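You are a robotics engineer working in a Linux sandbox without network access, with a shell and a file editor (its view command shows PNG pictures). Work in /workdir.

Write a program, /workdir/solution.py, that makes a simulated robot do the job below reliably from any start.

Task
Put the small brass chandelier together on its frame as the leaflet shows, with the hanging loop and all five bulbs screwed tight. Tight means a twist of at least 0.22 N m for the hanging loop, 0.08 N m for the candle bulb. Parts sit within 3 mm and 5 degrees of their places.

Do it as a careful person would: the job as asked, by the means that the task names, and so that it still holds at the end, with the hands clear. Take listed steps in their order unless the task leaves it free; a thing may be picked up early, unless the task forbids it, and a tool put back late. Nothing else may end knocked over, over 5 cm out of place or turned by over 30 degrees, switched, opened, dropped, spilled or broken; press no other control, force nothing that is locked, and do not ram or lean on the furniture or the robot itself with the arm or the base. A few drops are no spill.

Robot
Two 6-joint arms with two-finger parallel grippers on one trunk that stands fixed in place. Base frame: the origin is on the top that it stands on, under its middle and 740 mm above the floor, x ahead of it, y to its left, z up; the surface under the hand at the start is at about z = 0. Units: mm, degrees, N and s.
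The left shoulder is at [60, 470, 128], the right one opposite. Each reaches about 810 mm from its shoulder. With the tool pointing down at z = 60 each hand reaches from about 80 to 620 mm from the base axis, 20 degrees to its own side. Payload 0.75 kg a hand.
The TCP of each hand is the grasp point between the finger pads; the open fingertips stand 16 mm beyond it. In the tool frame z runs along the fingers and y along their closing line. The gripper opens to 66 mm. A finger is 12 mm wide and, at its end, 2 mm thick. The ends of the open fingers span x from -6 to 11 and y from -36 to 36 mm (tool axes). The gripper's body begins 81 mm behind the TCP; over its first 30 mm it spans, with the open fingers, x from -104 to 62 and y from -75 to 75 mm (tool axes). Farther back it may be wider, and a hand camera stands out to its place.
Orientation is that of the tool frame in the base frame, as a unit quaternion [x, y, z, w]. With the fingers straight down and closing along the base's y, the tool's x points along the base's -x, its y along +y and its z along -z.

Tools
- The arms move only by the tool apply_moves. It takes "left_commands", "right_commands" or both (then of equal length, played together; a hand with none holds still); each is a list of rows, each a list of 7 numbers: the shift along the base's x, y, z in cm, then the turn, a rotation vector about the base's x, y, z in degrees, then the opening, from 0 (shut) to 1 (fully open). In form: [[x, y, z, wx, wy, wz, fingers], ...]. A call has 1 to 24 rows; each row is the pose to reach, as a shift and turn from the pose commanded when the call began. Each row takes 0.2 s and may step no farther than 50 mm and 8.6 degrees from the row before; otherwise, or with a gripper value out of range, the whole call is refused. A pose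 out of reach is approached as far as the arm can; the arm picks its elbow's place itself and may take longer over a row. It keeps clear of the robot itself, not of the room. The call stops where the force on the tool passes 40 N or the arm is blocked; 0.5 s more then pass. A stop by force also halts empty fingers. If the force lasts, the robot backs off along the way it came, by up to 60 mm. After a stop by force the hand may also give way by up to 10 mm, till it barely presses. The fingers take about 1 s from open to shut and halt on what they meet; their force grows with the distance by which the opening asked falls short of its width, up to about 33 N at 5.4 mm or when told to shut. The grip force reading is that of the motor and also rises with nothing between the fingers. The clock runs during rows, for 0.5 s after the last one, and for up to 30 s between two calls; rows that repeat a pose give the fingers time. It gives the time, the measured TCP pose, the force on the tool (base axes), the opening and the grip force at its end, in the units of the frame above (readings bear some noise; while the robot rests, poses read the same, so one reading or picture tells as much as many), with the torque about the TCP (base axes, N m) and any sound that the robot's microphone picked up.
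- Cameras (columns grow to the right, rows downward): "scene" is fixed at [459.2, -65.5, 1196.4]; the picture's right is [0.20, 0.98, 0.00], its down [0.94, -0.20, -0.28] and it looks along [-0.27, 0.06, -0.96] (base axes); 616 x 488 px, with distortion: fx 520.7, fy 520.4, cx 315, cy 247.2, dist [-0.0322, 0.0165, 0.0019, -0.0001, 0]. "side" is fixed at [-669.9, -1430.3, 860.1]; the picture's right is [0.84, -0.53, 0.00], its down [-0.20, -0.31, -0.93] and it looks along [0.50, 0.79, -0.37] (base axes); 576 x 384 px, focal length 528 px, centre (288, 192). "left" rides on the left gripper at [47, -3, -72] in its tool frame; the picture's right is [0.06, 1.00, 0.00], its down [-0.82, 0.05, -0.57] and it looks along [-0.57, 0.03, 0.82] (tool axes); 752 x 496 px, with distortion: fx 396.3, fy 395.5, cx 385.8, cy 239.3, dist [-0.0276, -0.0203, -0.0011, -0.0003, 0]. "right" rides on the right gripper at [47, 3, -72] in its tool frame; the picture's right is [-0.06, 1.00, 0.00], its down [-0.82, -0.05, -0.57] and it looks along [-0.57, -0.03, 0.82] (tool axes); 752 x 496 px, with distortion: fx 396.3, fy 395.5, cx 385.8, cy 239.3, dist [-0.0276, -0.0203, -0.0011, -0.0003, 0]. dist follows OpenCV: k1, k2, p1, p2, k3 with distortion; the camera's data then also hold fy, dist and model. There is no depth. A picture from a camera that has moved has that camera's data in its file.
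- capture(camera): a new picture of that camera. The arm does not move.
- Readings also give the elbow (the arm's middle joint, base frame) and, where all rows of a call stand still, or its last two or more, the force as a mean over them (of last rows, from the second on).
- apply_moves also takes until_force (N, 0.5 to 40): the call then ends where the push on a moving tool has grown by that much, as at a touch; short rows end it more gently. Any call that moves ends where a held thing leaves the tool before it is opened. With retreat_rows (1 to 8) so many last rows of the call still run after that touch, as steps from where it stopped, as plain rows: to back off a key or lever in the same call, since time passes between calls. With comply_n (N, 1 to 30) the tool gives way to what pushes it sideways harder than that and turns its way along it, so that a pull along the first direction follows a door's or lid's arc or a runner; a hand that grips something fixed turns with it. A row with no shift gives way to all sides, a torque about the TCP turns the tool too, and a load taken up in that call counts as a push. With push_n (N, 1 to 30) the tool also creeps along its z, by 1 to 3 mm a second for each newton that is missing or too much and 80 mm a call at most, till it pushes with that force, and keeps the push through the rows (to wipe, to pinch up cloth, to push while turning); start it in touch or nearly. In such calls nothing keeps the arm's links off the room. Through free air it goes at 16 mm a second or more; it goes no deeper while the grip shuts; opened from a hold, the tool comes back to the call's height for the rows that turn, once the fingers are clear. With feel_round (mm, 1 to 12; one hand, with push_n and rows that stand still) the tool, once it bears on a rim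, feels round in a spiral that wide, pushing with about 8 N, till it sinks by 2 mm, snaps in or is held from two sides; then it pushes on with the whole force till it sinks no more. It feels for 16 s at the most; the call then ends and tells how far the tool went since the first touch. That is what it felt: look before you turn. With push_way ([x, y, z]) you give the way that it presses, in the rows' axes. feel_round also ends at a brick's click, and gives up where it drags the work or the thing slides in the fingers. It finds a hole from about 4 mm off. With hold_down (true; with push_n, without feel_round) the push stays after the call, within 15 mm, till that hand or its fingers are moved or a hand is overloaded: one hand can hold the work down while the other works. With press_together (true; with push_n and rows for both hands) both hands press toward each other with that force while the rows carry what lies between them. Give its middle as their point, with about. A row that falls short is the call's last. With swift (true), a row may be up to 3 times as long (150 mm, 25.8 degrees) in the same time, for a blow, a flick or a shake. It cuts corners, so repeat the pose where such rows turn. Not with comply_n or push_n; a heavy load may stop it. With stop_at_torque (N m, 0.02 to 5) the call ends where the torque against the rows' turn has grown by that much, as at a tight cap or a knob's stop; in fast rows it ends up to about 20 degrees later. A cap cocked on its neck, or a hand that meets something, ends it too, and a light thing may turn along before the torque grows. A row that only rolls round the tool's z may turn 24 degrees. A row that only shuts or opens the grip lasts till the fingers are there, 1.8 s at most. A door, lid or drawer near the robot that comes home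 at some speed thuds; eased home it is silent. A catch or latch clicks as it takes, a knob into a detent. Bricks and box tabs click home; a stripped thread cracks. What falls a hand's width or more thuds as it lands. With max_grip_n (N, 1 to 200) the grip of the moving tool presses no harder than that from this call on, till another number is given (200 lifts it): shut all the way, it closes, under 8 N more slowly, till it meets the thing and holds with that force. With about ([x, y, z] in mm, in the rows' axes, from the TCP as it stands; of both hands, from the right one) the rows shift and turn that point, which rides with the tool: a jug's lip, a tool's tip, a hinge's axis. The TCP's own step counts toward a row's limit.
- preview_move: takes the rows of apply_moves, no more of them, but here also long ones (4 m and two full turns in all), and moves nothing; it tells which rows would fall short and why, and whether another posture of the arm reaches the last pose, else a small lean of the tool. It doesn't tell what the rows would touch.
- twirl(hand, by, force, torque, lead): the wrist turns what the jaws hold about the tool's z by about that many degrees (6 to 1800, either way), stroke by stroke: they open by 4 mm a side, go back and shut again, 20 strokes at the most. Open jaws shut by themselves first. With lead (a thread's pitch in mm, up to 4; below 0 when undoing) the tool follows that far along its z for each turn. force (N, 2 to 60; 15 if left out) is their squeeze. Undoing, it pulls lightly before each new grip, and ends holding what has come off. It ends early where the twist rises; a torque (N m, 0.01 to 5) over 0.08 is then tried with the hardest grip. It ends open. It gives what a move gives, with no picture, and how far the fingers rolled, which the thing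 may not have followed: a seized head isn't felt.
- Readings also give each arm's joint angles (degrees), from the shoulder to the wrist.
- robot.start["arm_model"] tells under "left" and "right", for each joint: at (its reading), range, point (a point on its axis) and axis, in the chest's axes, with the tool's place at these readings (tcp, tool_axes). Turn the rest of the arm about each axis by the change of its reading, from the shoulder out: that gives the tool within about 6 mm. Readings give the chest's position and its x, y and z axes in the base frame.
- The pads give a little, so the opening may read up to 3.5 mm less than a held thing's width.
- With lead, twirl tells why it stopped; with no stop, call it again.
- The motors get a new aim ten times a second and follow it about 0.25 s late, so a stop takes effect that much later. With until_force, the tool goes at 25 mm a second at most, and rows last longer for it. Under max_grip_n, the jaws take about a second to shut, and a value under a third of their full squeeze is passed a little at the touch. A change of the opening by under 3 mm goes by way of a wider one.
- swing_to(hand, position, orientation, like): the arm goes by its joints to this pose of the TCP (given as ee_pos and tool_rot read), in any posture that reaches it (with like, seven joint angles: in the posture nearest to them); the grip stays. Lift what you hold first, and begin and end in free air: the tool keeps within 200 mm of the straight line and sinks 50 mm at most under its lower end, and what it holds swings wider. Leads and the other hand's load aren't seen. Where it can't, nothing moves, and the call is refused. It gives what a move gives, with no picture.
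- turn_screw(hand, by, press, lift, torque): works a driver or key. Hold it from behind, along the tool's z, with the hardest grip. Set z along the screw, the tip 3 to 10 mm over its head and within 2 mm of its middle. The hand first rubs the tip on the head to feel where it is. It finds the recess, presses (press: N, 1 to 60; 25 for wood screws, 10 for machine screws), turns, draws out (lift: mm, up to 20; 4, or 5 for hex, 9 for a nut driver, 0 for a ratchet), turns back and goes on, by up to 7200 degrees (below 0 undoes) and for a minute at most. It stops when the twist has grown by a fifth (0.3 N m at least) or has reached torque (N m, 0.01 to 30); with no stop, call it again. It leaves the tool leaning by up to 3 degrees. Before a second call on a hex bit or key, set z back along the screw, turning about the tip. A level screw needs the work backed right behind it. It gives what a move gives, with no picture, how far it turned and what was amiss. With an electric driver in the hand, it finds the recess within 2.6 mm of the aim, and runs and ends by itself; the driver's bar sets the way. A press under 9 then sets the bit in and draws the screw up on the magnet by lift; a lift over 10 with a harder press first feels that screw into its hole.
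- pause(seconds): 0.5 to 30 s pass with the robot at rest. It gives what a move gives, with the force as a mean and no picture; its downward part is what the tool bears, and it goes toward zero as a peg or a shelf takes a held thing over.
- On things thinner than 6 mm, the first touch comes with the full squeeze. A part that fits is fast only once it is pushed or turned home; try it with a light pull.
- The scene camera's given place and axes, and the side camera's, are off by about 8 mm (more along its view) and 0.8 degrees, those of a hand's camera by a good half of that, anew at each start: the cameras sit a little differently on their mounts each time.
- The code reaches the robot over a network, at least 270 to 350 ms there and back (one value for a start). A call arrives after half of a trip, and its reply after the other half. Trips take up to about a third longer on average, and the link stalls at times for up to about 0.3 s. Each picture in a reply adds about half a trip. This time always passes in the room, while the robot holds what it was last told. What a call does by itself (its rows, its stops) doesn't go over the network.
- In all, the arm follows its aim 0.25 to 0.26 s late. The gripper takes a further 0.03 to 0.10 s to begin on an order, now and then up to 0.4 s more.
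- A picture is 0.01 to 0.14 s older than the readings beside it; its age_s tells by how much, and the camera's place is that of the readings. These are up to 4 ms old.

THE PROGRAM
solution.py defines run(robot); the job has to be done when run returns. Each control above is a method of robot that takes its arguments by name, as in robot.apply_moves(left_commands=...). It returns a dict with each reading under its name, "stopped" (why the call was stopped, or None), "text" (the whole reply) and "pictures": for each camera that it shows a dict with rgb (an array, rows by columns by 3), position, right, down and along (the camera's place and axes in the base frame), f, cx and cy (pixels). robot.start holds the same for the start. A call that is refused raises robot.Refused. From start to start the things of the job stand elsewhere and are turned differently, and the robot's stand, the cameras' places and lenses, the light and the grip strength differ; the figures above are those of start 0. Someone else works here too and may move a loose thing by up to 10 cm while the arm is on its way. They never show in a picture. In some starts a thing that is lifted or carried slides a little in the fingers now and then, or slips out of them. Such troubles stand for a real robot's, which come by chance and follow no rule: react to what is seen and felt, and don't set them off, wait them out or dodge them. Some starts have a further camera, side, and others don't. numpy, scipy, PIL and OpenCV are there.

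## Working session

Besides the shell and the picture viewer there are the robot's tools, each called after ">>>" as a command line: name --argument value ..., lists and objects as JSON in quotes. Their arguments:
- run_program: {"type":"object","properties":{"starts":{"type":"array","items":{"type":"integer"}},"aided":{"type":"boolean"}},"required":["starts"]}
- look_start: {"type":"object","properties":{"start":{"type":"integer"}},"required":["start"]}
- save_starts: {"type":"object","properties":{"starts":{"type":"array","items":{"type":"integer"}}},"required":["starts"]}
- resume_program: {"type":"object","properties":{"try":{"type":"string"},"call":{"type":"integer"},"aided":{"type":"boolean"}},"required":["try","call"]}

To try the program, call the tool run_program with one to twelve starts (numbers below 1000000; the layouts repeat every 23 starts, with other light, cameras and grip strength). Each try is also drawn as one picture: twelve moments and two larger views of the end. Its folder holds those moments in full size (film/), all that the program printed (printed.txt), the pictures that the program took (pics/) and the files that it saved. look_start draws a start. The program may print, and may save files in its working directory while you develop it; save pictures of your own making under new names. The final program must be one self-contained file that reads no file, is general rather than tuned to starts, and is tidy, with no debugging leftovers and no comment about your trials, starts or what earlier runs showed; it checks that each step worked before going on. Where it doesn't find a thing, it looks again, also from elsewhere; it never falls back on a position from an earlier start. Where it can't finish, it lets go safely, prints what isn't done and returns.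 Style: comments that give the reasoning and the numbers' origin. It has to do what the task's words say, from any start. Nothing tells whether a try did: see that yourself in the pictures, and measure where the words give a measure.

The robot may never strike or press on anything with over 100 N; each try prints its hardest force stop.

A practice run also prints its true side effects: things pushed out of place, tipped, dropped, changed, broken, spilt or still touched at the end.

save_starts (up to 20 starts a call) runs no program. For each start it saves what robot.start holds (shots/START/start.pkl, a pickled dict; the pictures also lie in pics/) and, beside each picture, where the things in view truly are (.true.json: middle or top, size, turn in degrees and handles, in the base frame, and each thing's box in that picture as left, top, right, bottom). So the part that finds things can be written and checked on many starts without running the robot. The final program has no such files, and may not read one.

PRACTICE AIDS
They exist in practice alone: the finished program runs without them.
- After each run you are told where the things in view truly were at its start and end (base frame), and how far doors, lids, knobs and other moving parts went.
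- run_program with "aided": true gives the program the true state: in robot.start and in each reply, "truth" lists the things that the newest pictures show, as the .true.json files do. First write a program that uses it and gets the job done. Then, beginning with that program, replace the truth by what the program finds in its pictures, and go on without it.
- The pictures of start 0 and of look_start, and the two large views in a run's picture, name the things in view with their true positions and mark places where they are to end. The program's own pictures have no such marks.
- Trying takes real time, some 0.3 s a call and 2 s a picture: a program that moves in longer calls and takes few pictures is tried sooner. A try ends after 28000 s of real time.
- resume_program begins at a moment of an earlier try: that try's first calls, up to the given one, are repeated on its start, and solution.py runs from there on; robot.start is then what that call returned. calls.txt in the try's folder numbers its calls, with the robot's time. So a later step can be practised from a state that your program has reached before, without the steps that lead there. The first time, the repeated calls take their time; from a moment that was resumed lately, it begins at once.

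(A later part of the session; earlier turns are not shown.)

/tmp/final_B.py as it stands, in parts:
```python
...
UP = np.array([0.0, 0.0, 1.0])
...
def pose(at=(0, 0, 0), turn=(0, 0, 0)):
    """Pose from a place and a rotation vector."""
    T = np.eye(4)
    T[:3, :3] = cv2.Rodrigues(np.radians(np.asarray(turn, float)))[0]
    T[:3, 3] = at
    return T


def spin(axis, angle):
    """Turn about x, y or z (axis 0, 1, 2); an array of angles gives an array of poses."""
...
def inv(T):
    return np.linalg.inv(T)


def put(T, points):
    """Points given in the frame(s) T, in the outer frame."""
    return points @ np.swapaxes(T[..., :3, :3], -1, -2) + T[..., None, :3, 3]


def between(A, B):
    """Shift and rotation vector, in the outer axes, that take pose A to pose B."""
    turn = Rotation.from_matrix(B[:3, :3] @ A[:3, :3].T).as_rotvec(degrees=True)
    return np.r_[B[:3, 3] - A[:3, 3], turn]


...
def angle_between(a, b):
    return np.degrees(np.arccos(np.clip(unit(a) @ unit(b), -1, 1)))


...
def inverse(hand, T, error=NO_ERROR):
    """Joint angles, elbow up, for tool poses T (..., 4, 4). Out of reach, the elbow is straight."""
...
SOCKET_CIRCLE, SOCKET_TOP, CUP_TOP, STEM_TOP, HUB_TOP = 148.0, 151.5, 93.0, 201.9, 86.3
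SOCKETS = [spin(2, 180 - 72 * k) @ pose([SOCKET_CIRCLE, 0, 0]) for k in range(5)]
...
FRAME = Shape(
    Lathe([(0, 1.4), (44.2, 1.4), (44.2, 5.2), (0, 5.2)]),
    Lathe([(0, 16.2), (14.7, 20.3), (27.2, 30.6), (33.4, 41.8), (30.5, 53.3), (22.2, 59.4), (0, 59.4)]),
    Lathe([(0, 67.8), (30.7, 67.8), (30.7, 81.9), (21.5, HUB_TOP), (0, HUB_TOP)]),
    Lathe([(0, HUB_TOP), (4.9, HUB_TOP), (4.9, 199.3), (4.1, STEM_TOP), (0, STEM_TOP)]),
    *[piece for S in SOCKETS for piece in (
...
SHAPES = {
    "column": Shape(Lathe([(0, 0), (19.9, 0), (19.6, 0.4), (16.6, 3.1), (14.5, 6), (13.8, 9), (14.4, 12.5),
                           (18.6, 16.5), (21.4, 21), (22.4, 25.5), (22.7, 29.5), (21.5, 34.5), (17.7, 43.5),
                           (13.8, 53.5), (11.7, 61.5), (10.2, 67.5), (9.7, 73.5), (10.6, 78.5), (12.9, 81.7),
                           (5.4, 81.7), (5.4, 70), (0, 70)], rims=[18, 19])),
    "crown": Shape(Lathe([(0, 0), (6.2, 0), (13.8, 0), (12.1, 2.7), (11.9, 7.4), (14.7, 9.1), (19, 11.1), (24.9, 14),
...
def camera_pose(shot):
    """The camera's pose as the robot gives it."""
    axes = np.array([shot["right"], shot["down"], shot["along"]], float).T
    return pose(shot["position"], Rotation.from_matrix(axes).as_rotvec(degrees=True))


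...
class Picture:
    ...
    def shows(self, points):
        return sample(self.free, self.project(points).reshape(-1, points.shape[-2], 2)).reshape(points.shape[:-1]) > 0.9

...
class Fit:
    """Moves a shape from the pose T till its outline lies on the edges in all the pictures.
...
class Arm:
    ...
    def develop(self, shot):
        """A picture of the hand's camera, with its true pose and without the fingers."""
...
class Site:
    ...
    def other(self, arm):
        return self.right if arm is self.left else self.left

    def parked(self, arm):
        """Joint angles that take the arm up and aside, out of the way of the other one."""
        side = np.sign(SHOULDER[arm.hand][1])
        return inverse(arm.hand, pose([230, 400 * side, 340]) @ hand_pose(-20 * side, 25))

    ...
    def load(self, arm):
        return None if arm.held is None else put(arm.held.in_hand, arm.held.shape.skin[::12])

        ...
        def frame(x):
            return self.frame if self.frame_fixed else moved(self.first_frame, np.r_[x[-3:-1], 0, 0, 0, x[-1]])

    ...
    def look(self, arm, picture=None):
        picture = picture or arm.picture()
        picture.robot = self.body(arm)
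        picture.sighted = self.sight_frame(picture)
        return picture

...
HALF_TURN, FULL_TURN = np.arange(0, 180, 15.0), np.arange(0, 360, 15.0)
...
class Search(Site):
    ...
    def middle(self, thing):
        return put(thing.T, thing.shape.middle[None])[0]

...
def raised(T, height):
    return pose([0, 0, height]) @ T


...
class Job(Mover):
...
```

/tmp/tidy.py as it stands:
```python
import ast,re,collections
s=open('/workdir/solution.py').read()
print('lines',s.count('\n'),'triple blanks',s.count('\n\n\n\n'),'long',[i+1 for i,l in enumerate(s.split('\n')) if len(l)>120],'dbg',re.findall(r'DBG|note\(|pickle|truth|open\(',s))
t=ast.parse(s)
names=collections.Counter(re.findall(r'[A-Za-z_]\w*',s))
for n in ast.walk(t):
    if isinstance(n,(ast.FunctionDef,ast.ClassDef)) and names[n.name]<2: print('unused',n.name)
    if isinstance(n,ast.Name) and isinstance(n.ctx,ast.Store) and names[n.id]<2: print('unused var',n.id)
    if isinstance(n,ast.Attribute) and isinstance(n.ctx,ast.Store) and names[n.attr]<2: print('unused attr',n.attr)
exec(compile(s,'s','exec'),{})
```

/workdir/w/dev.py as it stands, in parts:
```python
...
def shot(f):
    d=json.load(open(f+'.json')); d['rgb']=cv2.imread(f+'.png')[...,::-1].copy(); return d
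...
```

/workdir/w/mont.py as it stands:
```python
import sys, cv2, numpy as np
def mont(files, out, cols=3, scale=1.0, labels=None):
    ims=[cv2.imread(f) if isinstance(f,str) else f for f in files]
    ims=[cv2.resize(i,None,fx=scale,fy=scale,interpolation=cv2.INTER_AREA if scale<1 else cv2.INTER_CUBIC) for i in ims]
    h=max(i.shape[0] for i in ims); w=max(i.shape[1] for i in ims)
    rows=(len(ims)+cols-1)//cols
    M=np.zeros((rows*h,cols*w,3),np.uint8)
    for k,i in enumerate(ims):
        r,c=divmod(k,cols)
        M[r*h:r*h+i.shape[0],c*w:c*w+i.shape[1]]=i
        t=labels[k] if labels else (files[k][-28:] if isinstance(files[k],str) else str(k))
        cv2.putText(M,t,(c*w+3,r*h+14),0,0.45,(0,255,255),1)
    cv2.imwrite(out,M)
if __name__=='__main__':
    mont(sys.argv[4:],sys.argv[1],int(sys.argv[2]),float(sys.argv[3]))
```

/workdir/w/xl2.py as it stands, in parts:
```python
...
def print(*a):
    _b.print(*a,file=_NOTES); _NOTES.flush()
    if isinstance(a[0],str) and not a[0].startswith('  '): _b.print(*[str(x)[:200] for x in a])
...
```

>>> run_program --starts '[40039,40041,40029,40032,40020,40021]'

```text
start 40039: the program ran to its end; ended at 1968 s after 858 calls; force stops 0; side effects: none; picture: runs/052_start40039/film.png
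truly, at the start (base frame, mm): brass column middle [375.0, 201.0, 41.0], turned -126.0 degrees; brass crown middle [425.0, 351.0, 12.0], turned -54.0 degrees; candle sleeve middle [123.0, 243.0, 12.0], turned 110.0 degrees; candle sleeve middle [43.0, 252.0, 29.0], turned -93.0 degrees; candle sleeve middle [186.0, 295.0, 29.0], turned -109.0 degrees; candle sleeve middle [145.0, 347.0, 29.0], turned -89.0 degrees; candle sleeve middle [179.0, 173.0, 29.0], turned -85.0 degrees; hanging loop middle [354.0, 464.0, 27.0], turned -61.0 degrees; candle bulb middle [214.0, -256.0, 52.0], turned -58.0 degrees; candle bulb middle [249.0, -312.0, 52.0], turned -58.0 degrees; candle bulb middle [283.0, -368.0, 52.0], turned -58.0 degrees; candle bulb middle [288.0, -249.0, 52.0], turned -58.0 degrees; candle bulb middle [322.0, -306.0, 52.0], turned -58.0 degrees; bulb holder middle [277.0, -295.0, 11.0], turned -58.0 degrees; leaflet middle [552.0, -263.0, 133.0], turned -89.0 degrees
truly, at the end (base frame, mm): 
column: the column is not where it was
column: the column is not where it was
column: the column is not where it was
The chandelier is put together.

start 40041: the program ran to its end; ended at 1571 s after 735 calls; force stops 0; side effects: none; picture: runs/052_start40041/film.png
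truly, at the start (base frame, mm): brass column middle [345.0, 213.0, 41.0], turned -54.0 degrees; brass crown middle [379.0, 370.0, 12.0], turned -100.0 degrees; candle sleeve middle [185.0, 413.0, 29.0], turned -75.0 degrees; candle sleeve middle [84.0, 314.0, 29.0], turned -69.0 degrees; candle sleeve middle [85.0, 224.0, 29.0], turned -128.0 degrees; candle sleeve middle [152.0, 282.0, 29.0], turned -102.0 degrees; candle sleeve middle [324.0, 289.0, 29.0], turned -94.0 degrees; hanging loop middle [247.0, 447.0, 27.0], turned -82.0 degrees; candle bulb middle [324.0, -174.0, 52.0], turned -96.0 degrees; candle bulb middle [317.0, -240.0, 52.0], turned -96.0 degrees; candle bulb middle [311.0, -305.0, 52.0], turned -96.0 degrees; candle bulb middle [386.0, -214.0, 52.0], turned -96.0 degrees; candle bulb middle [380.0, -279.0, 52.0], turned -96.0 degrees; bulb holder middle [350.0, -243.0, 11.0], turned -96.0 degrees; leaflet middle [557.0, -287.0, 133.0], turned -88.0 degrees
truly, at the end (base frame, mm): brass column middle [300.0, 9.0, 127.0], turned 3.0 degrees; brass crown middle [300.0, 9.0, 180.0], turned 71.0 degrees; candle sleeve middle [254.0, 151.0, 123.0], turned 153.0 degrees; candle sleeve middle [152.0, 11.0, 123.0], turned 170.0 degrees; candle sleeve middle [419.0, -77.0, 123.0], turned -130.0 degrees; candle sleeve middle [254.0, -131.0, 123.0], turned -2.0 degrees; candle sleeve middle [420.0, 96.0, 123.0], turned 67.0 degrees; hanging loop middle [300.0, 10.0, 219.0], turned 114.0 degrees; candle bulb middle [152.0, 10.0, 182.0], turned -96.0 degrees; candle bulb middle [254.0, -131.0, 182.0], turned 43.0 degrees; candle bulb middle [420.0, 97.0, 182.0], turned -83.0 degrees; candle bulb middle [420.0, -77.0, 182.0], turned 39.0 degrees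; candle bulb middle [254.0, 151.0, 182.0], turned -70.0 degrees; bulb holder middle [350.0, -244.0, 11.0], turned -96.0 degrees; leaflet middle [557.0, -287.0, 133.0], turned -88.0 degrees; tall side middle [270.0, 724.0, 51.0], turned 0.0 degrees
The chandelier is put together.

start 40029: the program ran to its end; ended at 1659 s after 776 calls; force stops 0; side effects: none; picture: runs/052_start40029/film.png
truly, at the start (base frame, mm): brass column middle [260.0, 141.0, 41.0], turned -56.0 degrees; brass crown middle [473.0, 241.0, 12.0], turned -74.0 degrees; candle sleeve middle [213.0, 428.0, 29.0], turned -86.0 degrees; candle sleeve middle [132.0, 328.0, 29.0], turned -95.0 degrees; candle sleeve middle [167.0, 205.0, 29.0], turned -111.0 degrees; candle sleeve middle [215.0, 321.0, 29.0], turned -102.0 degrees; candle sleeve middle [207.0, 269.0, 29.0], turned -107.0 degrees; hanging loop middle [266.0, 457.0, 27.0], turned -84.0 degrees; candle bulb middle [313.0, -173.0, 52.0], turned -121.0 degrees; candle bulb middle [279.0, -229.0, 52.0], turned -121.0 degrees; candle bulb middle [245.0, -285.0, 52.0], turned -121.0 degrees; candle bulb middle [352.0, -235.0, 52.0], turned -121.0 degrees; candle bulb middle [318.0, -291.0, 52.0], turned -121.0 degrees; bulb holder middle [307.0, -246.0, 11.0], turned -121.0 degrees; leaflet middle [563.0, -288.0, 133.0], turned -89.0 degrees
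truly, at the end (base frame, mm): brass column middle [350.0, 10.0, 127.0], turned -48.0 degrees; brass crown middle [350.0, 10.0, 180.0], turned -83.0 degrees; candle sleeve middle [304.0, 150.0, 123.0], turned -45.0 degrees; candle sleeve middle [202.0, 10.0, 123.0], turned -11.0 degrees; candle sleeve middle [470.0, -76.0, 123.0], turned -126.0 degrees; candle sleeve middle [304.0, -131.0, 123.0], turned -25.0 degrees; candle sleeve middle [470.0, 97.0, 123.0], turned 3.0 degrees; hanging loop middle [350.0, 10.0, 219.0], turned -66.0 degrees; candle bulb middle [304.0, -131.0, 182.0], turned -176.0 degrees; candle bulb middle [470.0, 97.0, 182.0], turned -140.0 degrees; candle bulb middle [202.0, 10.0, 182.0], turned 42.0 degrees; candle bulb middle [470.0, -77.0, 182.0], turned -134.0 degrees; candle bulb middle [304.0, 151.0, 182.0], turned -102.0 degrees; bulb holder middle [306.0, -248.0, 11.0], turned -121.0 degrees; leaflet middle [563.0, -288.0, 133.0], turned -89.0 degrees; tall side middle [320.0, 724.0, 51.0], turned 0.0 degrees
The chandelier is put together.

start 40032: the program ran to its end; ended at 1684 s after 766 calls; force stops 0; side effects: none; picture: runs/052_start40032/film.png
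truly, at the start (base frame, mm): brass column middle [355.0, 242.0, 41.0], turned -99.0 degrees; brass crown middle [470.0, 293.0, 12.0], turned -80.0 degrees; candle sleeve middle [184.0, 364.0, 29.0], turned 120.0 degrees; candle sleeve middle [132.0, 306.0, 29.0], turned -104.0 degrees; candle sleeve middle [240.0, 322.0, 29.0], turned -117.0 degrees; candle sleeve middle [189.0, 293.0, 29.0], turned -118.0 degrees; candle sleeve middle [285.0, 224.0, 29.0], turned -58.0 degrees; hanging loop middle [336.0, 340.0, 27.0], turned -76.0 degrees; candle bulb middle [299.0, -314.0, 52.0], turned -52.0 degrees; candle bulb middle [340.0, -366.0, 52.0], turned -52.0 degrees; candle bulb middle [381.0, -418.0, 52.0], turned -52.0 degrees; candle bulb middle [371.0, -299.0, 52.0], turned -52.0 degrees; candle bulb middle [412.0, -351.0, 52.0], turned -52.0 degrees; leaflet middle [594.0, -196.0, 133.0], turned -91.0 degrees; bulb holder middle [366.0, -346.0, 11.0], turned -52.0 degrees
truly, at the end (base frame, mm): brass column middle [349.0, 10.0, 127.0], turned 51.0 degrees; brass crown middle [350.0, 10.0, 180.0], turned 115.0 degrees; candle sleeve middle [304.0, 151.0, 123.0], turned 160.0 degrees; candle sleeve middle [202.0, 10.0, 123.0], turned 38.0 degrees; candle sleeve middle [305.0, -130.0, 123.0], turned -23.0 degrees; candle sleeve middle [470.0, 98.0, 123.0], turned -15.0 degrees; candle sleeve middle [470.0, -77.0, 123.0], turned -9.0 degrees; hanging loop middle [350.0, 10.0, 219.0], turned -67.0 degrees; candle bulb middle [304.0, 151.0, 182.0], turned 123.0 degrees; candle bulb middle [470.0, -77.0, 182.0], turned 108.0 degrees; candle bulb middle [304.0, -131.0, 182.0], turned 111.0 degrees; candle bulb middle [470.0, 97.0, 182.0], turned 120.0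 degrees; candle bulb middle [202.0, 10.0, 182.0], turned 144.0 degrees; bulb holder middle [366.0, -346.0, 11.0], turned -52.0 degrees; tall side middle [320.0, 724.0, 51.0], turned 0.0 degrees
bulb 1: a part had to be set down elsewhere first
The chandelier is put together.

start 40020: the program ran to its end; ended at 1615 s after 708 calls; force stops 0; side effects: none; picture: runs/052_start40020/film.png
truly, at the start (base frame, mm): brass column middle [379.0, 128.0, 41.0], turned -98.0 degrees; brass crown middle [371.0, 382.0, 12.0], turned -87.0 degrees; candle sleeve middle [222.0, 453.0, 29.0], turned -75.0 degrees; candle sleeve middle [67.0, 191.0, 29.0], turned -119.0 degrees; candle sleeve middle [190.0, 303.0, 29.0], turned -53.0 degrees; candle sleeve middle [135.0, 310.0, 29.0], turned -106.0 degrees; candle sleeve middle [297.0, 242.0, 29.0], turned -117.0 degrees; hanging loop middle [312.0, 314.0, 27.0], turned -109.0 degrees; candle bulb middle [291.0, -203.0, 52.0], turned -110.0 degrees; candle bulb middle [269.0, -265.0, 52.0], turned -110.0 degrees; candle bulb middle [247.0, -327.0, 52.0], turned -110.0 degrees; candle bulb middle [342.0, -256.0, 52.0], turned -110.0 degrees; candle bulb middle [320.0, -318.0, 52.0], turned -110.0 degrees; bulb holder middle [300.0, -276.0, 11.0], turned -110.0 degrees; leaflet middle [547.0, -286.0, 133.0], turned -90.0 degrees
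truly, at the end (base frame, mm): brass column middle [299.0, 11.0, 127.0], turned -24.0 degrees; brass crown middle [299.0, 10.0, 180.0], turned -117.0 degrees; candle sleeve middle [255.0, 151.0, 123.0], turned -169.0 degrees; candle sleeve middle [419.0, -77.0, 123.0], turned 170.0 degrees; candle sleeve middle [255.0, -130.0, 123.0], turned 42.0 degrees; candle sleeve middle [419.0, 97.0, 123.0], turned 65.0 degrees; candle sleeve middle [152.0, 10.0, 123.0], turned -79.0 degrees; hanging loop middle [300.0, 10.0, 219.0], turned -15.0 degrees; candle bulb middle [420.0, -77.0, 182.0], turned -130.0 degrees; candle bulb middle [254.0, -131.0, 182.0], turned 23.0 degrees; candle bulb middle [152.0, 10.0, 182.0], turned 64.0 degrees; candle bulb middle [254.0, 151.0, 182.0], turned -99.0 degrees; candle bulb middle [420.0, 97.0, 182.0], turned -117.0 degrees; bulb holder middle [298.0, -277.0, 11.0], turned -110.0 degrees; leaflet middle [547.0, -286.0, 133.0], turned -90.0 degrees; tall side middle [270.0, 724.0, 51.0], turned 0.0 degrees
The chandelier is put together.

start 40021: the program ran to its end; ended at 1655 s after 766 calls; force stops 0; side effects: none; picture: runs/052_start40021/film.png
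truly, at the start (base frame, mm): brass column middle [258.0, 202.0, 41.0], turned -100.0 degrees; brass crown middle [455.0, 323.0, 12.0], turned -89.0 degrees; candle sleeve middle [127.0, 283.0, 29.0], turned -127.0 degrees; candle sleeve middle [142.0, 363.0, 29.0], turned -91.0 degrees; candle sleeve middle [115.0, 170.0, 29.0], turned -114.0 degrees; candle sleeve middle [357.0, 235.0, 29.0], turned -121.0 degrees; candle sleeve middle [352.0, 323.0, 29.0], turned -104.0 degrees; hanging loop middle [280.0, 337.0, 27.0], turned -90.0 degrees; candle bulb middle [313.0, -115.0, 52.0], turned -86.0 degrees; candle bulb middle [317.0, -181.0, 52.0], turned -86.0 degrees; candle bulb middle [322.0, -247.0, 52.0], turned -86.0 degrees; candle bulb middle [381.0, -143.0, 52.0], turned -86.0 degrees; candle bulb middle [385.0, -209.0, 52.0], turned -86.0 degrees; leaflet middle [541.0, -263.0, 133.0], turned -92.0 degrees; bulb holder middle [350.0, -179.0, 11.0], turned -86.0 degrees
truly, at the end (base frame, mm): brass column middle [300.0, 10.0, 127.0], turned 24.0 degrees; brass crown middle [300.0, 9.0, 180.0], turned 122.0 degrees; candle sleeve middle [254.0, -131.0, 123.0], turned 169.0 degrees; candle sleeve middle [254.0, 150.0, 123.0], turned 165.0 degrees; candle sleeve middle [420.0, -77.0, 123.0], turned 143.0 degrees; candle sleeve middle [152.0, 10.0, 123.0], turned -17.0 degrees; candle sleeve middle [420.0, 96.0, 123.0], turned -75.0 degrees; hanging loop middle [300.0, 10.0, 219.0], turned -16.0 degrees; candle bulb middle [152.0, 10.0, 182.0], turned -177.0 degrees; candle bulb middle [420.0, -77.0, 182.0], turned -117.0 degrees; candle bulb middle [420.0, 97.0, 182.0], turned -88.0 degrees; candle bulb middle [254.0, -131.0, 182.0], turned -135.0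 degrees; candle bulb middle [254.0, 151.0, 182.0], turned -76.0 degrees; bulb holder middle [349.0, -180.0, 11.0], turned -86.0 degrees; leaflet middle [541.0, -263.0, 133.0], turned -92.0 degrees; tall side middle [270.0, 724.0, 51.0], turned 0.0 degrees
The chandelier is put together.
```

View /workdir/runs/052_start40039/film.png

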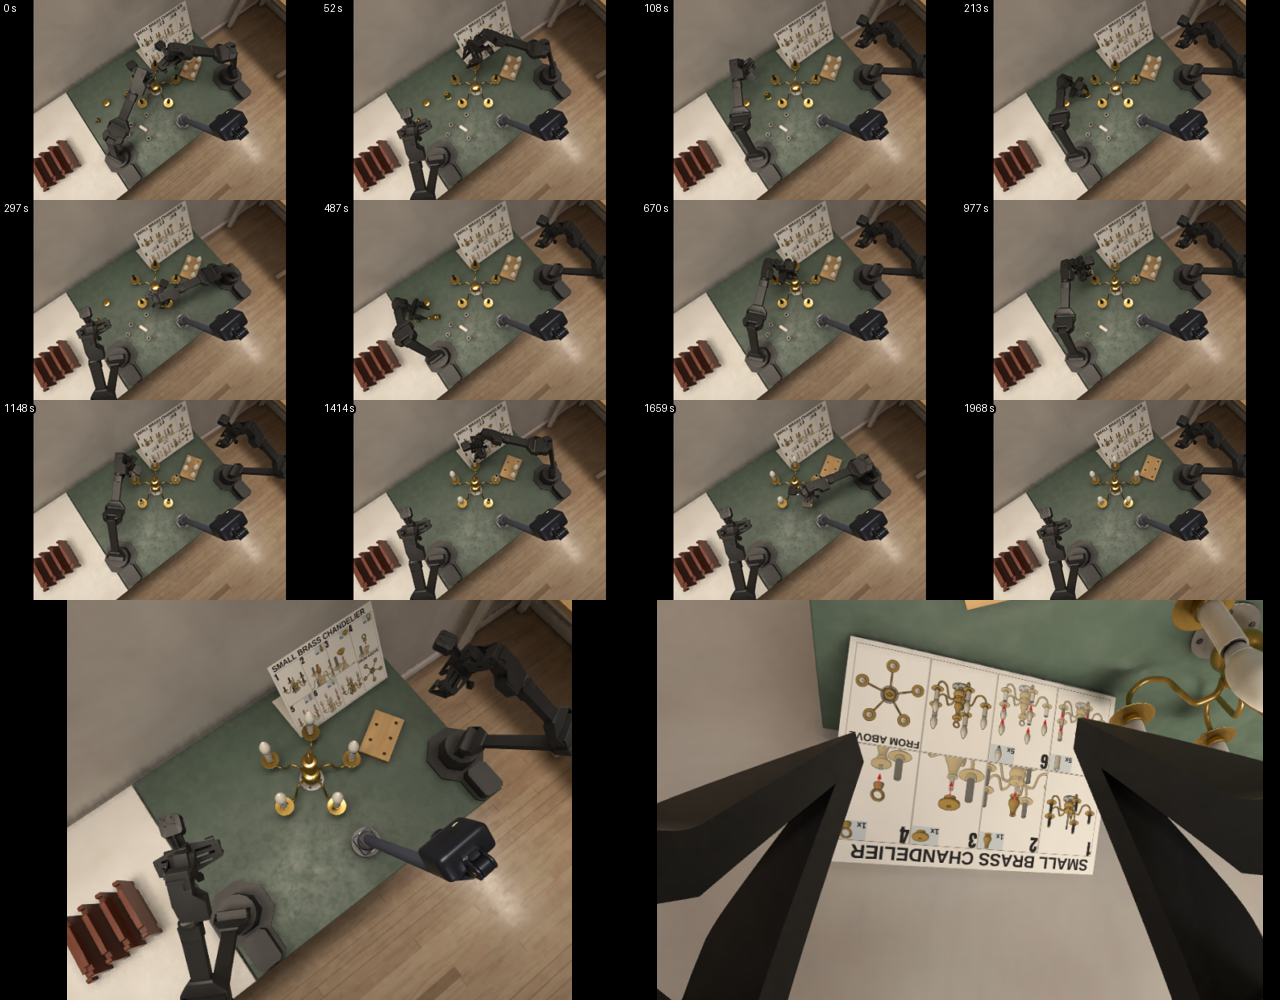

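```bash
cd /workdir/runs/052_start40039; ls film; ls pics/*.png | wc -l; ls pics/*.png | xargs -n1 basename | sort -n | sed -n '28,75p' | tr '\n' ' '; ls pics/*.png | xargs -n1 basename | sort -n | tail -3; sed -n 55,200p calls.txt | awk '{printf "%s:%s ", $1, substr($4,1,1)}'
```

```text
00_0s.png
01_52s.png
02_108s.png
03_213s.png
04_297s.png
05_487s.png
06_670s.png
07_977s.png
08_1148s.png
09_1414s.png
10_1659s.png
11_1968s.png
141
075_right.png 078_right.png 083_left.png 085_left.png 091_left.png 098_left.png 100_left.png 102_left.png 105_left.png 108_left.png 110_left.png 113_left.png 115_left.png 117_left.png 119_left.png 122_left.png 125_right.png 128_right.png 130_right.png 132_right.png 135_right.png 137_right.png 139_right.png 161_left.png 163_left.png 165_left.png 169_left.png 171_left.png 177_left.png 179_left.png 184_left.png 196_left.png 199_left.png 201_left.png 204_left.png 206_left.png 208_left.png 213_left.png 215_left.png 220_left.png 223_left.png 232_left.png 235_left.png 237_left.png 242_left.png 246_left.png 253_left.png 256_left.png 879_right.png
881_right.png
917_right.png
55:c 56:a 57:c 58:a 59:c 60:a 61:a 62:a 63:c 64:a 65:c 66:a 67:a 68:p 69:a 70:c 71:a 72:p 73:a 74:a 75:a 76:c 77:a 78:c 79:a 80:c 81:a 82:c 83:a 84:a 85:c 86:a 87:c 88:a 89:c 90:a 91:c 92:a 93:c 94:a 95:c 96:a 97:c 98:a 99:a 100:c 101:a 102:c 103:a 104:c 105:a 106:c 107:a 108:c 109:a 110:c 111:a 112:c 113:a 114:a 115:a 116:a 117:a 118:a 119:a 120:a 121:a 122:p 123:a 124:a 125:a 126:a 127:a 128:a 129:a 130:a 131:c 132:a 133:c 134:a 135:c 136:a 137:a 138:c 139:a 140:c 141:a 142:a 143:a 144:a 145:c 146:a 147:c 148:a 149:a 150:p 151:a 152:c 153:a 154:a 155:a 156:a 157:a 158:a 159:p 160:a 161:a 162:a 163:c 164:a 165:a 166:c 167:a 168:c 169:a 170:c 171:a 172:c 173:a 174:c 175:a 176:a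 177:a 178:c 179:a 180:c 181:a 182:a 183:p 184:a 185:c 186:a 187:a 188:c 189:a 190:a 191:a 192:a 193:a 194:a 195:a 196:c 197:a 198:a 199:c 200:a 
```

```bash
cd /workdir; export OMP_NUM_THREADS=1; cat > /tmp/t76.py <<'E'
exec(open('/workdir/w/dev.py').read())
d=sys.argv[1]+'/pics/'
class R: start=pickle.load(open('/workdir/shots/30003/start.pkl','rb'))
job=Job(R); job.frame=job.first_frame=pose([300,10,0]); job.frame_fixed=True
fs=sorted((f[:-4] for f in os.listdir(d) if f.endswith('png') and not f.startswith('000') and 'scene' not in f),key=lambda f:int(f.split('_')[0]))
P=[]
for k,f in enumerate(fs):
    arm=job.left if 'left' in f else job.right; s=shot(d+f); o=job.other(arm); o.q=job.parked(o)
    arm.reading=camera_pose(s)@inv(arm.mount); arm.q=inverse(arm.hand,arm.reading); p=arm.develop(s)
    if k<24: job.look(arm,p)
    P.append((f,p))
seats=[('column',pose([300,10,86.3])),('crown',pose([300,10,168])),('loop',pose([300,10,191.7]))]+[(k,raised(job.frame@S,z)) for k,z in(('sleeve',CUP_TOP),('bulb',SOCKET_TOP-13.5)) for S in SOCKETS]
for kind,T in seats:
    sh=SHAPES[kind]
    for f,p in P[::-1]:
        if np.linalg.norm(p.eye-put(T,sh.middle[None])[0])<170 and p.shows(put(T,sh.middle[None]))[0]:
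            fit=max((Fit([p],sh,U,U,[2,2,4,2,2,8],(8,6,4,3,3),[(FRAME,job.frame)]) for z in(0,3,6) for U in raised(T,z)@spin(2,HALF_TURN if kind=='loop' else [0])),key=lambda x:x.hits)
            if fit.share>.6 and fit.hits>40: print(kind,f,between(T,fit.T)[:3],'tilt %.1f'%angle_between(fit.T[:3,2],UP),fit.seen,round(fit.share,2)); break
E
python3 /tmp/t76.py runs/052_start40039; cd runs/052_start40039/pics; python3 - <<'E'
import cv2,numpy as np
names=['091_left','098_left','110_left','163_left','179_left','184_left','196_left','206_left','220_left']
ims=[cv2.putText(cv2.resize(cv2.imread(n+'.png'),(450,297)),n,(5,20),0,0.7,(0,255,255),2) for n in names]
cv2.imwrite('/tmp/m.png',np.vstack([np.hstack(ims[i:i+3]) for i in range(0,9,3)]))
E
```

```text
column 232_left [ 0.07 -0.69 -0.94] tilt 0.5 157 0.88
crown 282_left [ 0.26  0.03 -0.29] tilt 0.9 78 0.65
loop 383_left [ 0.24 -0.13 -0.42] tilt 0.2 106 0.73
sleeve 475_left [-0.04 -0.24 -1.62] tilt 0.2 99 0.88
sleeve 495_left [ 1.17 -0.15 -0.31] tilt 0.4 123 0.91
sleeve 526_left [ 0.83  0.23 -0.46] tilt 0.1 153 0.71
sleeve 671_right [-0.26  1.36 -0.83] tilt 0.1 150 0.7
sleeve 432_left [-0.53 -0.85 -0.36] tilt 0.5 119 0.87
bulb 850_right [ 0.01 -0.15  0.52] tilt 0.1 75 0.92
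bulb 642_left [-0.26  0.14  0.13] tilt 0.4 72 0.94
bulb 571_left [ 1.33 -0.62  0.94] tilt 0.2 97 0.95
bulb 741_right [-0.52  0.35  0.63] tilt 0.3 98 0.9
bulb 917_right [ 0.  -0.2  0.5] tilt 0.1 77 0.97
```

View /tmp/m.png

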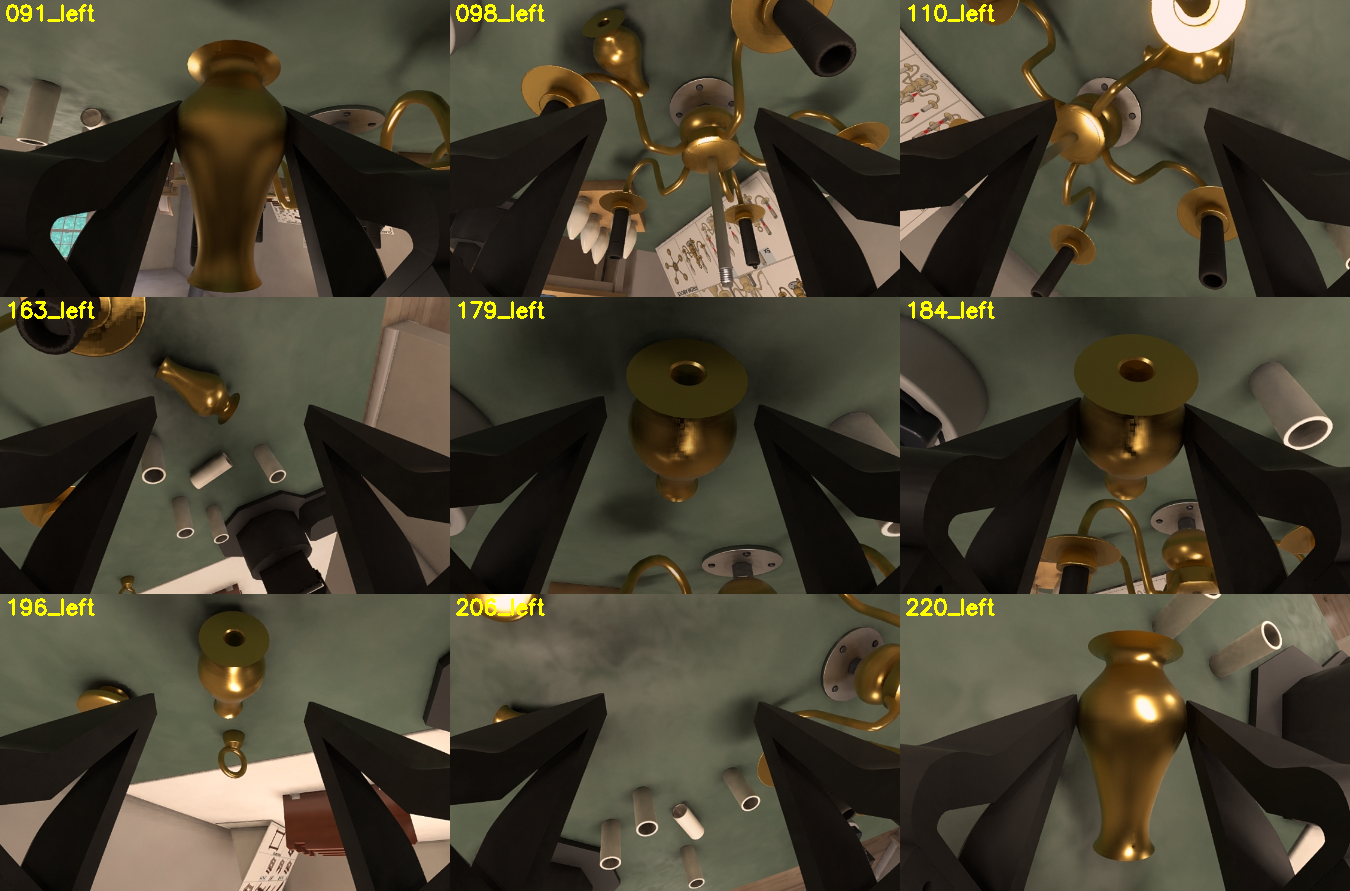

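>>> run_program --starts '[40022,40023,40035,40040,40042,40027]'

```text
start 40022: the program ran to its end; ended at 1649 s after 744 calls; force stops 0; side effects: none; picture: runs/053_start40022/film.png
truly, at the start (base frame, mm): brass column middle [420.0, 221.0, 41.0], turned -114.0 degrees; brass crown middle [333.0, 336.0, 12.0], turned -95.0 degrees; candle sleeve middle [124.0, 280.0, 29.0], turned -120.0 degrees; candle sleeve middle [110.0, 231.0, 29.0], turned -100.0 degrees; candle sleeve middle [186.0, 273.0, 29.0], turned -109.0 degrees; candle sleeve middle [324.0, 270.0, 29.0], turned -86.0 degrees; candle sleeve middle [255.0, 297.0, 29.0], turned -129.0 degrees; hanging loop middle [187.0, 468.0, 27.0], turned -93.0 degrees; candle bulb middle [74.0, -140.0, 52.0], turned -80.0 degrees; candle bulb middle [86.0, -205.0, 52.0], turned -80.0 degrees; candle bulb middle [97.0, -270.0, 52.0], turned -80.0 degrees; candle bulb middle [145.0, -161.0, 52.0], turned -80.0 degrees; candle bulb middle [156.0, -226.0, 52.0], turned -80.0 degrees; leaflet middle [526.0, -257.0, 133.0], turned -96.0 degrees
truly, at the end (base frame, mm): brass column middle [301.0, 10.0, 127.0], turned 22.0 degrees; brass crown middle [300.0, 10.0, 180.0], turned -141.0 degrees; candle sleeve middle [255.0, 151.0, 123.0], turned 55.0 degrees; candle sleeve middle [152.0, 9.0, 123.0], turned 177.0 degrees; candle sleeve middle [419.0, 98.0, 123.0], turned 10.0 degrees; candle sleeve middle [420.0, -77.0, 123.0], turned -53.0 degrees; candle sleeve middle [255.0, -131.0, 123.0], turned -28.0 degrees; hanging loop middle [300.0, 10.0, 219.0], turned -30.0 degrees; candle bulb middle [420.0, 97.0, 182.0], turned -14.0 degrees; candle bulb middle [254.0, -131.0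, 182.0], turned 150.0 degrees; candle bulb middle [152.0, 10.0, 182.0], turned -140.0 degrees; candle bulb middle [254.0, 151.0, 182.0], turned -70.0 degrees; candle bulb middle [420.0, -77.0, 182.0], turned 177.0 degrees; bulb holder middle [118.0, -199.0, 11.0], turned -80.0 degrees; leaflet middle [526.0, -257.0, 133.0], turned -96.0 degrees; tall side middle [270.0, 724.0, 51.0], turned 0.0 degrees
hanging loop: a part had to be set down elsewhere first
The chandelier is put together.

start 40023: the program ran to its end; ended at 1653 s after 747 calls; force stops 0; side effects: none; picture: runs/053_start40023/film.png
truly, at the start (base frame, mm): brass column middle [322.0, 169.0, 41.0], turned -76.0 degrees; brass crown middle [413.0, 252.0, 12.0], turned -84.0 degrees; candle sleeve middle [248.0, 440.0, 29.0], turned -61.0 degrees; candle sleeve middle [106.0, 275.0, 29.0], turned -83.0 degrees; candle sleeve middle [87.0, 135.0, 29.0], turned -128.0 degrees; candle sleeve middle [316.0, 333.0, 29.0], turned -99.0 degrees; candle sleeve middle [228.0, 238.0, 29.0], turned -60.0 degrees; hanging loop middle [305.0, 461.0, 27.0], turned -60.0 degrees; candle bulb middle [306.0, -157.0, 52.0], turned -100.0 degrees; candle bulb middle [295.0, -222.0, 52.0], turned -100.0 degrees; candle bulb middle [283.0, -287.0, 52.0], turned -100.0 degrees; candle bulb middle [365.0, -201.0, 52.0], turned -100.0 degrees; candle bulb middle [354.0, -266.0, 52.0], turned -100.0 degrees; bulb holder middle [327.0, -228.0, 11.0], turned -100.0 degrees; leaflet middle [541.0, -288.0, 133.0], turned -87.0 degrees
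truly, at the end (base frame, mm): brass column middle [300.0, 10.0, 127.0], turned 89.0 degrees; brass crown middle [300.0, 9.0, 180.0], turned 125.0 degrees; candle sleeve middle [420.0, 97.0, 123.0], turned 57.0 degrees; candle sleeve middle [152.0, 9.0, 123.0], turned 37.0 degrees; candle sleeve middle [420.0, -76.0, 123.0], turned 144.0 degrees; candle sleeve middle [254.0, 150.0, 123.0], turned -58.0 degrees; candle sleeve middle [255.0, -131.0, 123.0], turned 64.0 degrees; hanging loop middle [300.0, 10.0, 219.0], turned 96.0 degrees; candle bulb middle [254.0, -131.0, 182.0], turned -177.0 degrees; candle bulb middle [152.0, 10.0, 182.0], turned -84.0 degrees; candle bulb middle [420.0, 97.0, 182.0], turned -108.0 degrees; candle bulb middle [420.0, -77.0, 182.0], turned 28.0 degrees; candle bulb middle [254.0, 151.0, 182.0], turned -74.0 degrees; bulb holder middle [327.0, -227.0, 11.0], turned -100.0 degrees; leaflet middle [541.0, -288.0, 133.0], turned -87.0 degrees; tall side middle [270.0, 724.0, 51.0], turned 0.0 degrees
column: the column is not where it was
The chandelier is put together.

start 40035: the program ran to its end; ended at 1683 s after 747 calls; force stops 0; side effects: none; picture: runs/053_start40035/film.png
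truly, at the start (base frame, mm): brass column middle [253.0, 203.0, 41.0], turned -89.0 degrees; brass crown middle [362.0, 287.0, 12.0], turned -102.0 degrees; candle sleeve middle [38.0, 347.0, 29.0], turned -53.0 degrees; candle sleeve middle [77.0, 209.0, 29.0], turned -119.0 degrees; candle sleeve middle [306.0, 134.0, 29.0], turned -66.0 degrees; candle sleeve middle [246.0, 362.0, 29.0], turned -89.0 degrees; candle sleeve middle [294.0, 306.0, 29.0], turned -107.0 degrees; hanging loop middle [249.0, 420.0, 27.0], turned -76.0 degrees; candle bulb middle [65.0, -173.0, 52.0], turned -64.0 degrees; candle bulb middle [94.0, -232.0, 52.0], turned -64.0 degrees; candle bulb middle [124.0, -291.0, 52.0], turned -64.0 degrees; candle bulb middle [139.0, -173.0, 52.0], turned -64.0 degrees; candle bulb middle [168.0, -232.0, 52.0], turned -64.0 degrees; leaflet middle [457.0, -236.0, 133.0], turned -77.0 degrees; bulb holder middle [124.0, -217.0, 11.0], turned -64.0 degrees
truly, at the end (base frame, mm): brass column middle [300.0, 10.0, 127.0], turned 1.0 degrees; brass crown middle [300.0, 9.0, 180.0], turned -100.0 degrees; candle sleeve middle [255.0, 151.0, 123.0], turned -127.0 degrees; candle sleeve middle [420.0, -77.0, 123.0], turned -132.0 degrees; candle sleeve middle [152.0, 10.0, 123.0], turned -29.0 degrees; candle sleeve middle [255.0, -131.0, 123.0], turned -2.0 degrees; candle sleeve middle [420.0, 97.0, 123.0], turned -35.0 degrees; hanging loop middle [300.0, 10.0, 219.0], turned 111.0 degrees; candle bulb middle [420.0, 97.0, 182.0], turned -20.0 degrees; candle bulb middle [152.0, 10.0, 182.0], turned 56.0 degrees; candle bulb middle [254.0, -131.0, 182.0], turned 165.0 degrees; candle bulb middle [254.0, 151.0, 182.0], turned -54.0 degrees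; candle bulb middle [420.0, -77.0, 182.0], turned -175.0 degrees; leaflet middle [478.0, -240.0, 133.0], turned -102.0 degrees; bulb holder middle [124.0, -217.0, 11.0], turned -64.0 degrees; tall side middle [270.0, 724.0, 51.0], turned 0.0 degrees
The chandelier is put together.

start 40040: the program ran to its end; ended at 1717 s after 775 calls; force stops 0; side effects: none; picture: runs/053_start40040/film.png
truly, at the start (base frame, mm): brass column middle [364.0, 227.0, 41.0], turned -69.0 degrees; brass crown middle [383.0, 383.0, 12.0], turned -69.0 degrees; candle sleeve middle [119.0, 358.0, 29.0], turned -71.0 degrees; candle sleeve middle [252.0, 226.0, 29.0], turned -94.0 degrees; candle sleeve middle [76.0, 144.0, 29.0], turned -86.0 degrees; candle sleeve middle [189.0, 349.0, 29.0], turned -74.0 degrees; candle sleeve middle [198.0, 287.0, 29.0], turned -97.0 degrees; hanging loop middle [231.0, 438.0, 27.0], turned -51.0 degrees; candle bulb middle [201.0, -158.0, 52.0], turned -128.0 degrees; candle bulb middle [160.0, -210.0, 52.0], turned -128.0 degrees; candle bulb middle [119.0, -262.0, 52.0], turned -128.0 degrees; candle bulb middle [232.0, -225.0, 52.0], turned -128.0 degrees; candle bulb middle [191.0, -277.0, 52.0], turned -128.0 degrees; bulb holder middle [186.0, -230.0, 11.0], turned -128.0 degrees; leaflet middle [536.0, -260.0, 133.0], turned -98.0 degrees
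truly, at the end (base frame, mm): brass column middle [300.0, 10.0, 127.0], turned -33.0 degrees; brass crown middle [300.0, 10.0, 180.0], turned -114.0 degrees; candle sleeve middle [254.0, 150.0, 123.0], turned 36.0 degrees; candle sleeve middle [255.0, -131.0, 123.0], turned 9.0 degrees; candle sleeve middle [420.0, -77.0, 123.0], turned -146.0 degrees; candle sleeve middle [152.0, 10.0, 123.0], turned 18.0 degrees; candle sleeve middle [420.0, 96.0, 123.0], turned -143.0 degrees; hanging loop middle [300.0, 10.0, 219.0], turned 170.0 degrees; candle bulb middle [420.0, -77.0, 182.0], turned -85.0 degrees; candle bulb middle [152.0, 10.0, 182.0], turned 133.0 degrees; candle bulb middle [254.0, -131.0, 182.0], turned 100.0 degrees; candle bulb middle [420.0, 97.0, 182.0], turned 162.0 degrees; candle bulb middle [254.0, 151.0, 182.0], turned -157.0 degrees; bulb holder middle [185.0, -232.0, 11.0], turned -128.0 degrees; leaflet middle [536.0, -260.0, 133.0], turned -98.0 degrees; tall side middle [270.0, 724.0, 51.0], turned 0.0 degrees
crown: the crown is not where it was
sleeve 5: the left hand does not get to the sleeve
The chandelier is put together.

start 40042: the program ran to its end; ended at 1592 s after 708 calls; force stops 0; side effects: none; picture: runs/053_start40042/film.png
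truly, at the start (base frame, mm): brass column middle [357.0, 156.0, 41.0], turned -77.0 degrees; brass crown middle [461.0, 263.0, 12.0], turned -66.0 degrees; candle sleeve middle [110.0, 333.0, 29.0], turned -64.0 degrees; candle sleeve middle [105.0, 228.0, 29.0], turned -108.0 degrees; candle sleeve middle [50.0, 195.0, 29.0], turned -100.0 degrees; candle sleeve middle [302.0, 350.0, 29.0], turned -104.0 degrees; candle sleeve middle [315.0, 291.0, 29.0], turned -102.0 degrees; hanging loop middle [277.0, 430.0, 27.0], turned -116.0 degrees; candle bulb middle [158.0, -178.0, 52.0], turned -59.0 degrees; candle bulb middle [192.0, -235.0, 52.0], turned -59.0 degrees; candle bulb middle [225.0, -292.0, 52.0], turned -59.0 degrees; candle bulb middle [231.0, -173.0, 52.0], turned -59.0 degrees; candle bulb middle [265.0, -230.0, 52.0], turned -59.0 degrees; bulb holder middle [220.0, -218.0, 11.0], turned -59.0 degrees; leaflet middle [487.0, -187.0, 133.0], turned -107.0 degrees
truly, at the end (base frame, mm): brass column middle [301.0, 10.0, 127.0], turned -77.0 degrees; brass crown middle [299.0, 10.0, 180.0], turned -103.0 degrees; candle sleeve middle [255.0, 151.0, 123.0], turned -173.0 degrees; candle sleeve middle [254.0, -131.0, 123.0], turned 25.0 degrees; candle sleeve middle [420.0, -77.0, 123.0], turned -120.0 degrees; candle sleeve middle [420.0, 97.0, 123.0], turned 44.0 degrees; candle sleeve middle [152.0, 10.0, 123.0], turned -73.0 degrees; hanging loop middle [300.0, 10.0, 219.0], turned -75.0 degrees; candle bulb middle [420.0, 97.0, 182.0], turned -31.0 degrees; candle bulb middle [254.0, 151.0, 182.0], turned 71.0 degrees; candle bulb middle [420.0, -77.0, 182.0], turned 84.0 degrees; candle bulb middle [254.0, -131.0, 182.0], turned 13.0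 degrees; candle bulb middle [152.0, 10.0, 182.0], turned -59.0 degrees; bulb holder middle [220.0, -219.0, 11.0], turned -59.0 degrees; leaflet middle [487.0, -187.0, 133.0], turned -107.0 degrees; tall side middle [270.0, 724.0, 51.0], turned 0.0 degrees
The chandelier is put together.

start 40027: the program ran to its end; ended at 1623 s after 731 calls; force stops 0; side effects: none; picture: runs/053_start40027/film.png
truly, at the start (base frame, mm): brass column middle [239.0, 231.0, 41.0], turned -96.0 degrees; brass crown middle [324.0, 252.0, 12.0], turned -70.0 degrees; candle sleeve middle [57.0, 260.0, 29.0], turned -63.0 degrees; candle sleeve middle [285.0, 398.0, 29.0], turned -62.0 degrees; candle sleeve middle [175.0, 207.0, 29.0], turned -106.0 degrees; candle sleeve middle [233.0, 368.0, 29.0], turned -73.0 degrees; candle sleeve middle [158.0, 296.0, 29.0], turned -54.0 degrees; hanging loop middle [433.0, 312.0, 27.0], turned -72.0 degrees; candle bulb middle [186.0, -165.0, 52.0], turned -94.0 degrees; candle bulb middle [182.0, -231.0, 52.0], turned -94.0 degrees; candle bulb middle [178.0, -296.0, 52.0], turned -94.0 degrees; candle bulb middle [250.0, -202.0, 52.0], turned -94.0 degrees; candle bulb middle [246.0, -268.0, 52.0], turned -94.0 degrees; leaflet middle [436.0, -280.0, 133.0], turned -78.0 degrees; bulb holder middle [215.0, -233.0, 11.0], turned -94.0 degrees
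truly, at the end (base frame, mm): brass column middle [300.0, 10.0, 127.0], turned 47.0 degrees; brass crown middle [301.0, 10.0, 180.0], turned -8.0 degrees; candle sleeve middle [254.0, -130.0, 123.0], turned -95.0 degrees; candle sleeve middle [420.0, 96.0, 123.0], turned 5.0 degrees; candle sleeve middle [420.0, -77.0, 123.0], turned 163.0 degrees; candle sleeve middle [152.0, 10.0, 123.0], turned -74.0 degrees; candle sleeve middle [254.0, 151.0, 123.0], turned 129.0 degrees; hanging loop middle [300.0, 10.0, 219.0], turned -6.0 degrees; candle bulb middle [420.0, 97.0, 182.0], turned -102.0 degrees; candle bulb middle [254.0, -131.0, 182.0], turned 8.0 degrees; candle bulb middle [152.0, 10.0, 182.0], turned -93.0 degrees; candle bulb middle [420.0, -77.0, 182.0], turned -122.0 degrees; candle bulb middle [254.0, 151.0, 182.0], turned -98.0 degrees; leaflet middle [460.0, -287.0, 133.0], turned -102.0 degrees; bulb holder middle [215.0, -232.0, 11.0], turned -94.0 degrees; tall side middle [270.0, 724.0, 51.0], turned 0.0 degrees
The chandelier is put together.
```

```bash
cd /workdir; md5sum solution.py /tmp/final_B.py runs/053_start40027/solution.py; python3 /tmp/tidy.py; for s in 40023 40040; do sed -n 50,125p runs/053_start$s/calls.txt | awk '{printf "%s", substr($4,1,1)}'; echo; done; python3 - <<'E'
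import cv2,numpy as np,os,json
def low(s,near,n):
    d=f'/workdir/runs/053_start{s}/pics/'
    fs=sorted((f[:-4] for f in os.listdir(d) if f.endswith('left.png')),key=lambda f:int(f.split('_')[0])); out=[]
    for f in fs:
        p=np.array(json.load(open(d+f+'.json'))['position'])
        if p[2]<185 and np.linalg.norm(p[:2]-near)<190 and n[0]<int(f.split('_')[0])<n[1]: out.append(cv2.putText(cv2.resize(cv2.imread(d+f+'.png'),(300,198)),f'{s} {f}',(5,16),0,0.5,(0,255,255),1)); print(s,f,p)
    return out
rows=[low(40023,[322,169],(76,400))[:5],low(40040,[383,383],(100,400))[:5],low(40040,[76,144],(360,520))[-5:]]
cv2.imwrite('/tmp/m.png',np.vstack([np.hstack((r+[np.zeros((198,300,3),np.uint8)]*5)[:5]) for r in rows]))
E
```

```text
e99911dedd52516cfd7507254a699e28  solution.py
e99911dedd52516cfd7507254a699e28  /tmp/final_B.py
e99911dedd52516cfd7507254a699e28  runs/053_start40027/solution.py
lines 2088 triple blanks 0 long [] dbg []
cacacacaacacacaacacacaaacaacacacacacacaaacacaaapacaacaaaaaaacaacacaaapacacaa
acacacacaacacaaacacaaaaapacacaaaaaaaaaacaacacaaacacacacaaaacacaaaapacacaaaaa
40023 096_left [413.  249.2 116.7]
40023 116_left [404.8 254.9 116.4]
40023 118_left [369.1 245.   58.5]
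40023 124_left [368.6 246.5 103.5]
40023 140_left [302.5 210.6 120.3]
40023 142_left [330.1 222.6  52.7]
40023 149_left [333.1 219.9 102.2]
40023 330_left [340.2 277.3 124. ]
40023 332_left [304.8 269.   64.9]
40023 339_left [307.  265.8 122.9]
40023 381_left [206.4 280.  151.7]
40023 383_left [181.4 283.8  83.7]
40023 389_left [177.5 282.  133.4]
40040 117_left [335.9 489.3 119.1]
40040 119_left [345.9 461.   56. ]
40040 136_left [392.5 437.  114.4]
40040 139_left [399.8 411.5  53.3]
40040 146_left [401.2 409.1 106.2]
40040 163_left [303.1 352.1 112.9]
40040 165_left [281.2 384.5  57.2]
40040 171_left [281.2 379.7 103. ]
40040 328_left [354.1 292.2 124.6]
40040 330_left [322.9 273.7  68.4]
40040 337_left [323.1 273.4 121.8]
40040 378_left [271.2 416.8 150.7]
40040 380_left [248.4 402.5  83.4]
40040 385_left [245.7 400.2 131. ]
40040 362_left [124.5 266.  134. ]
```

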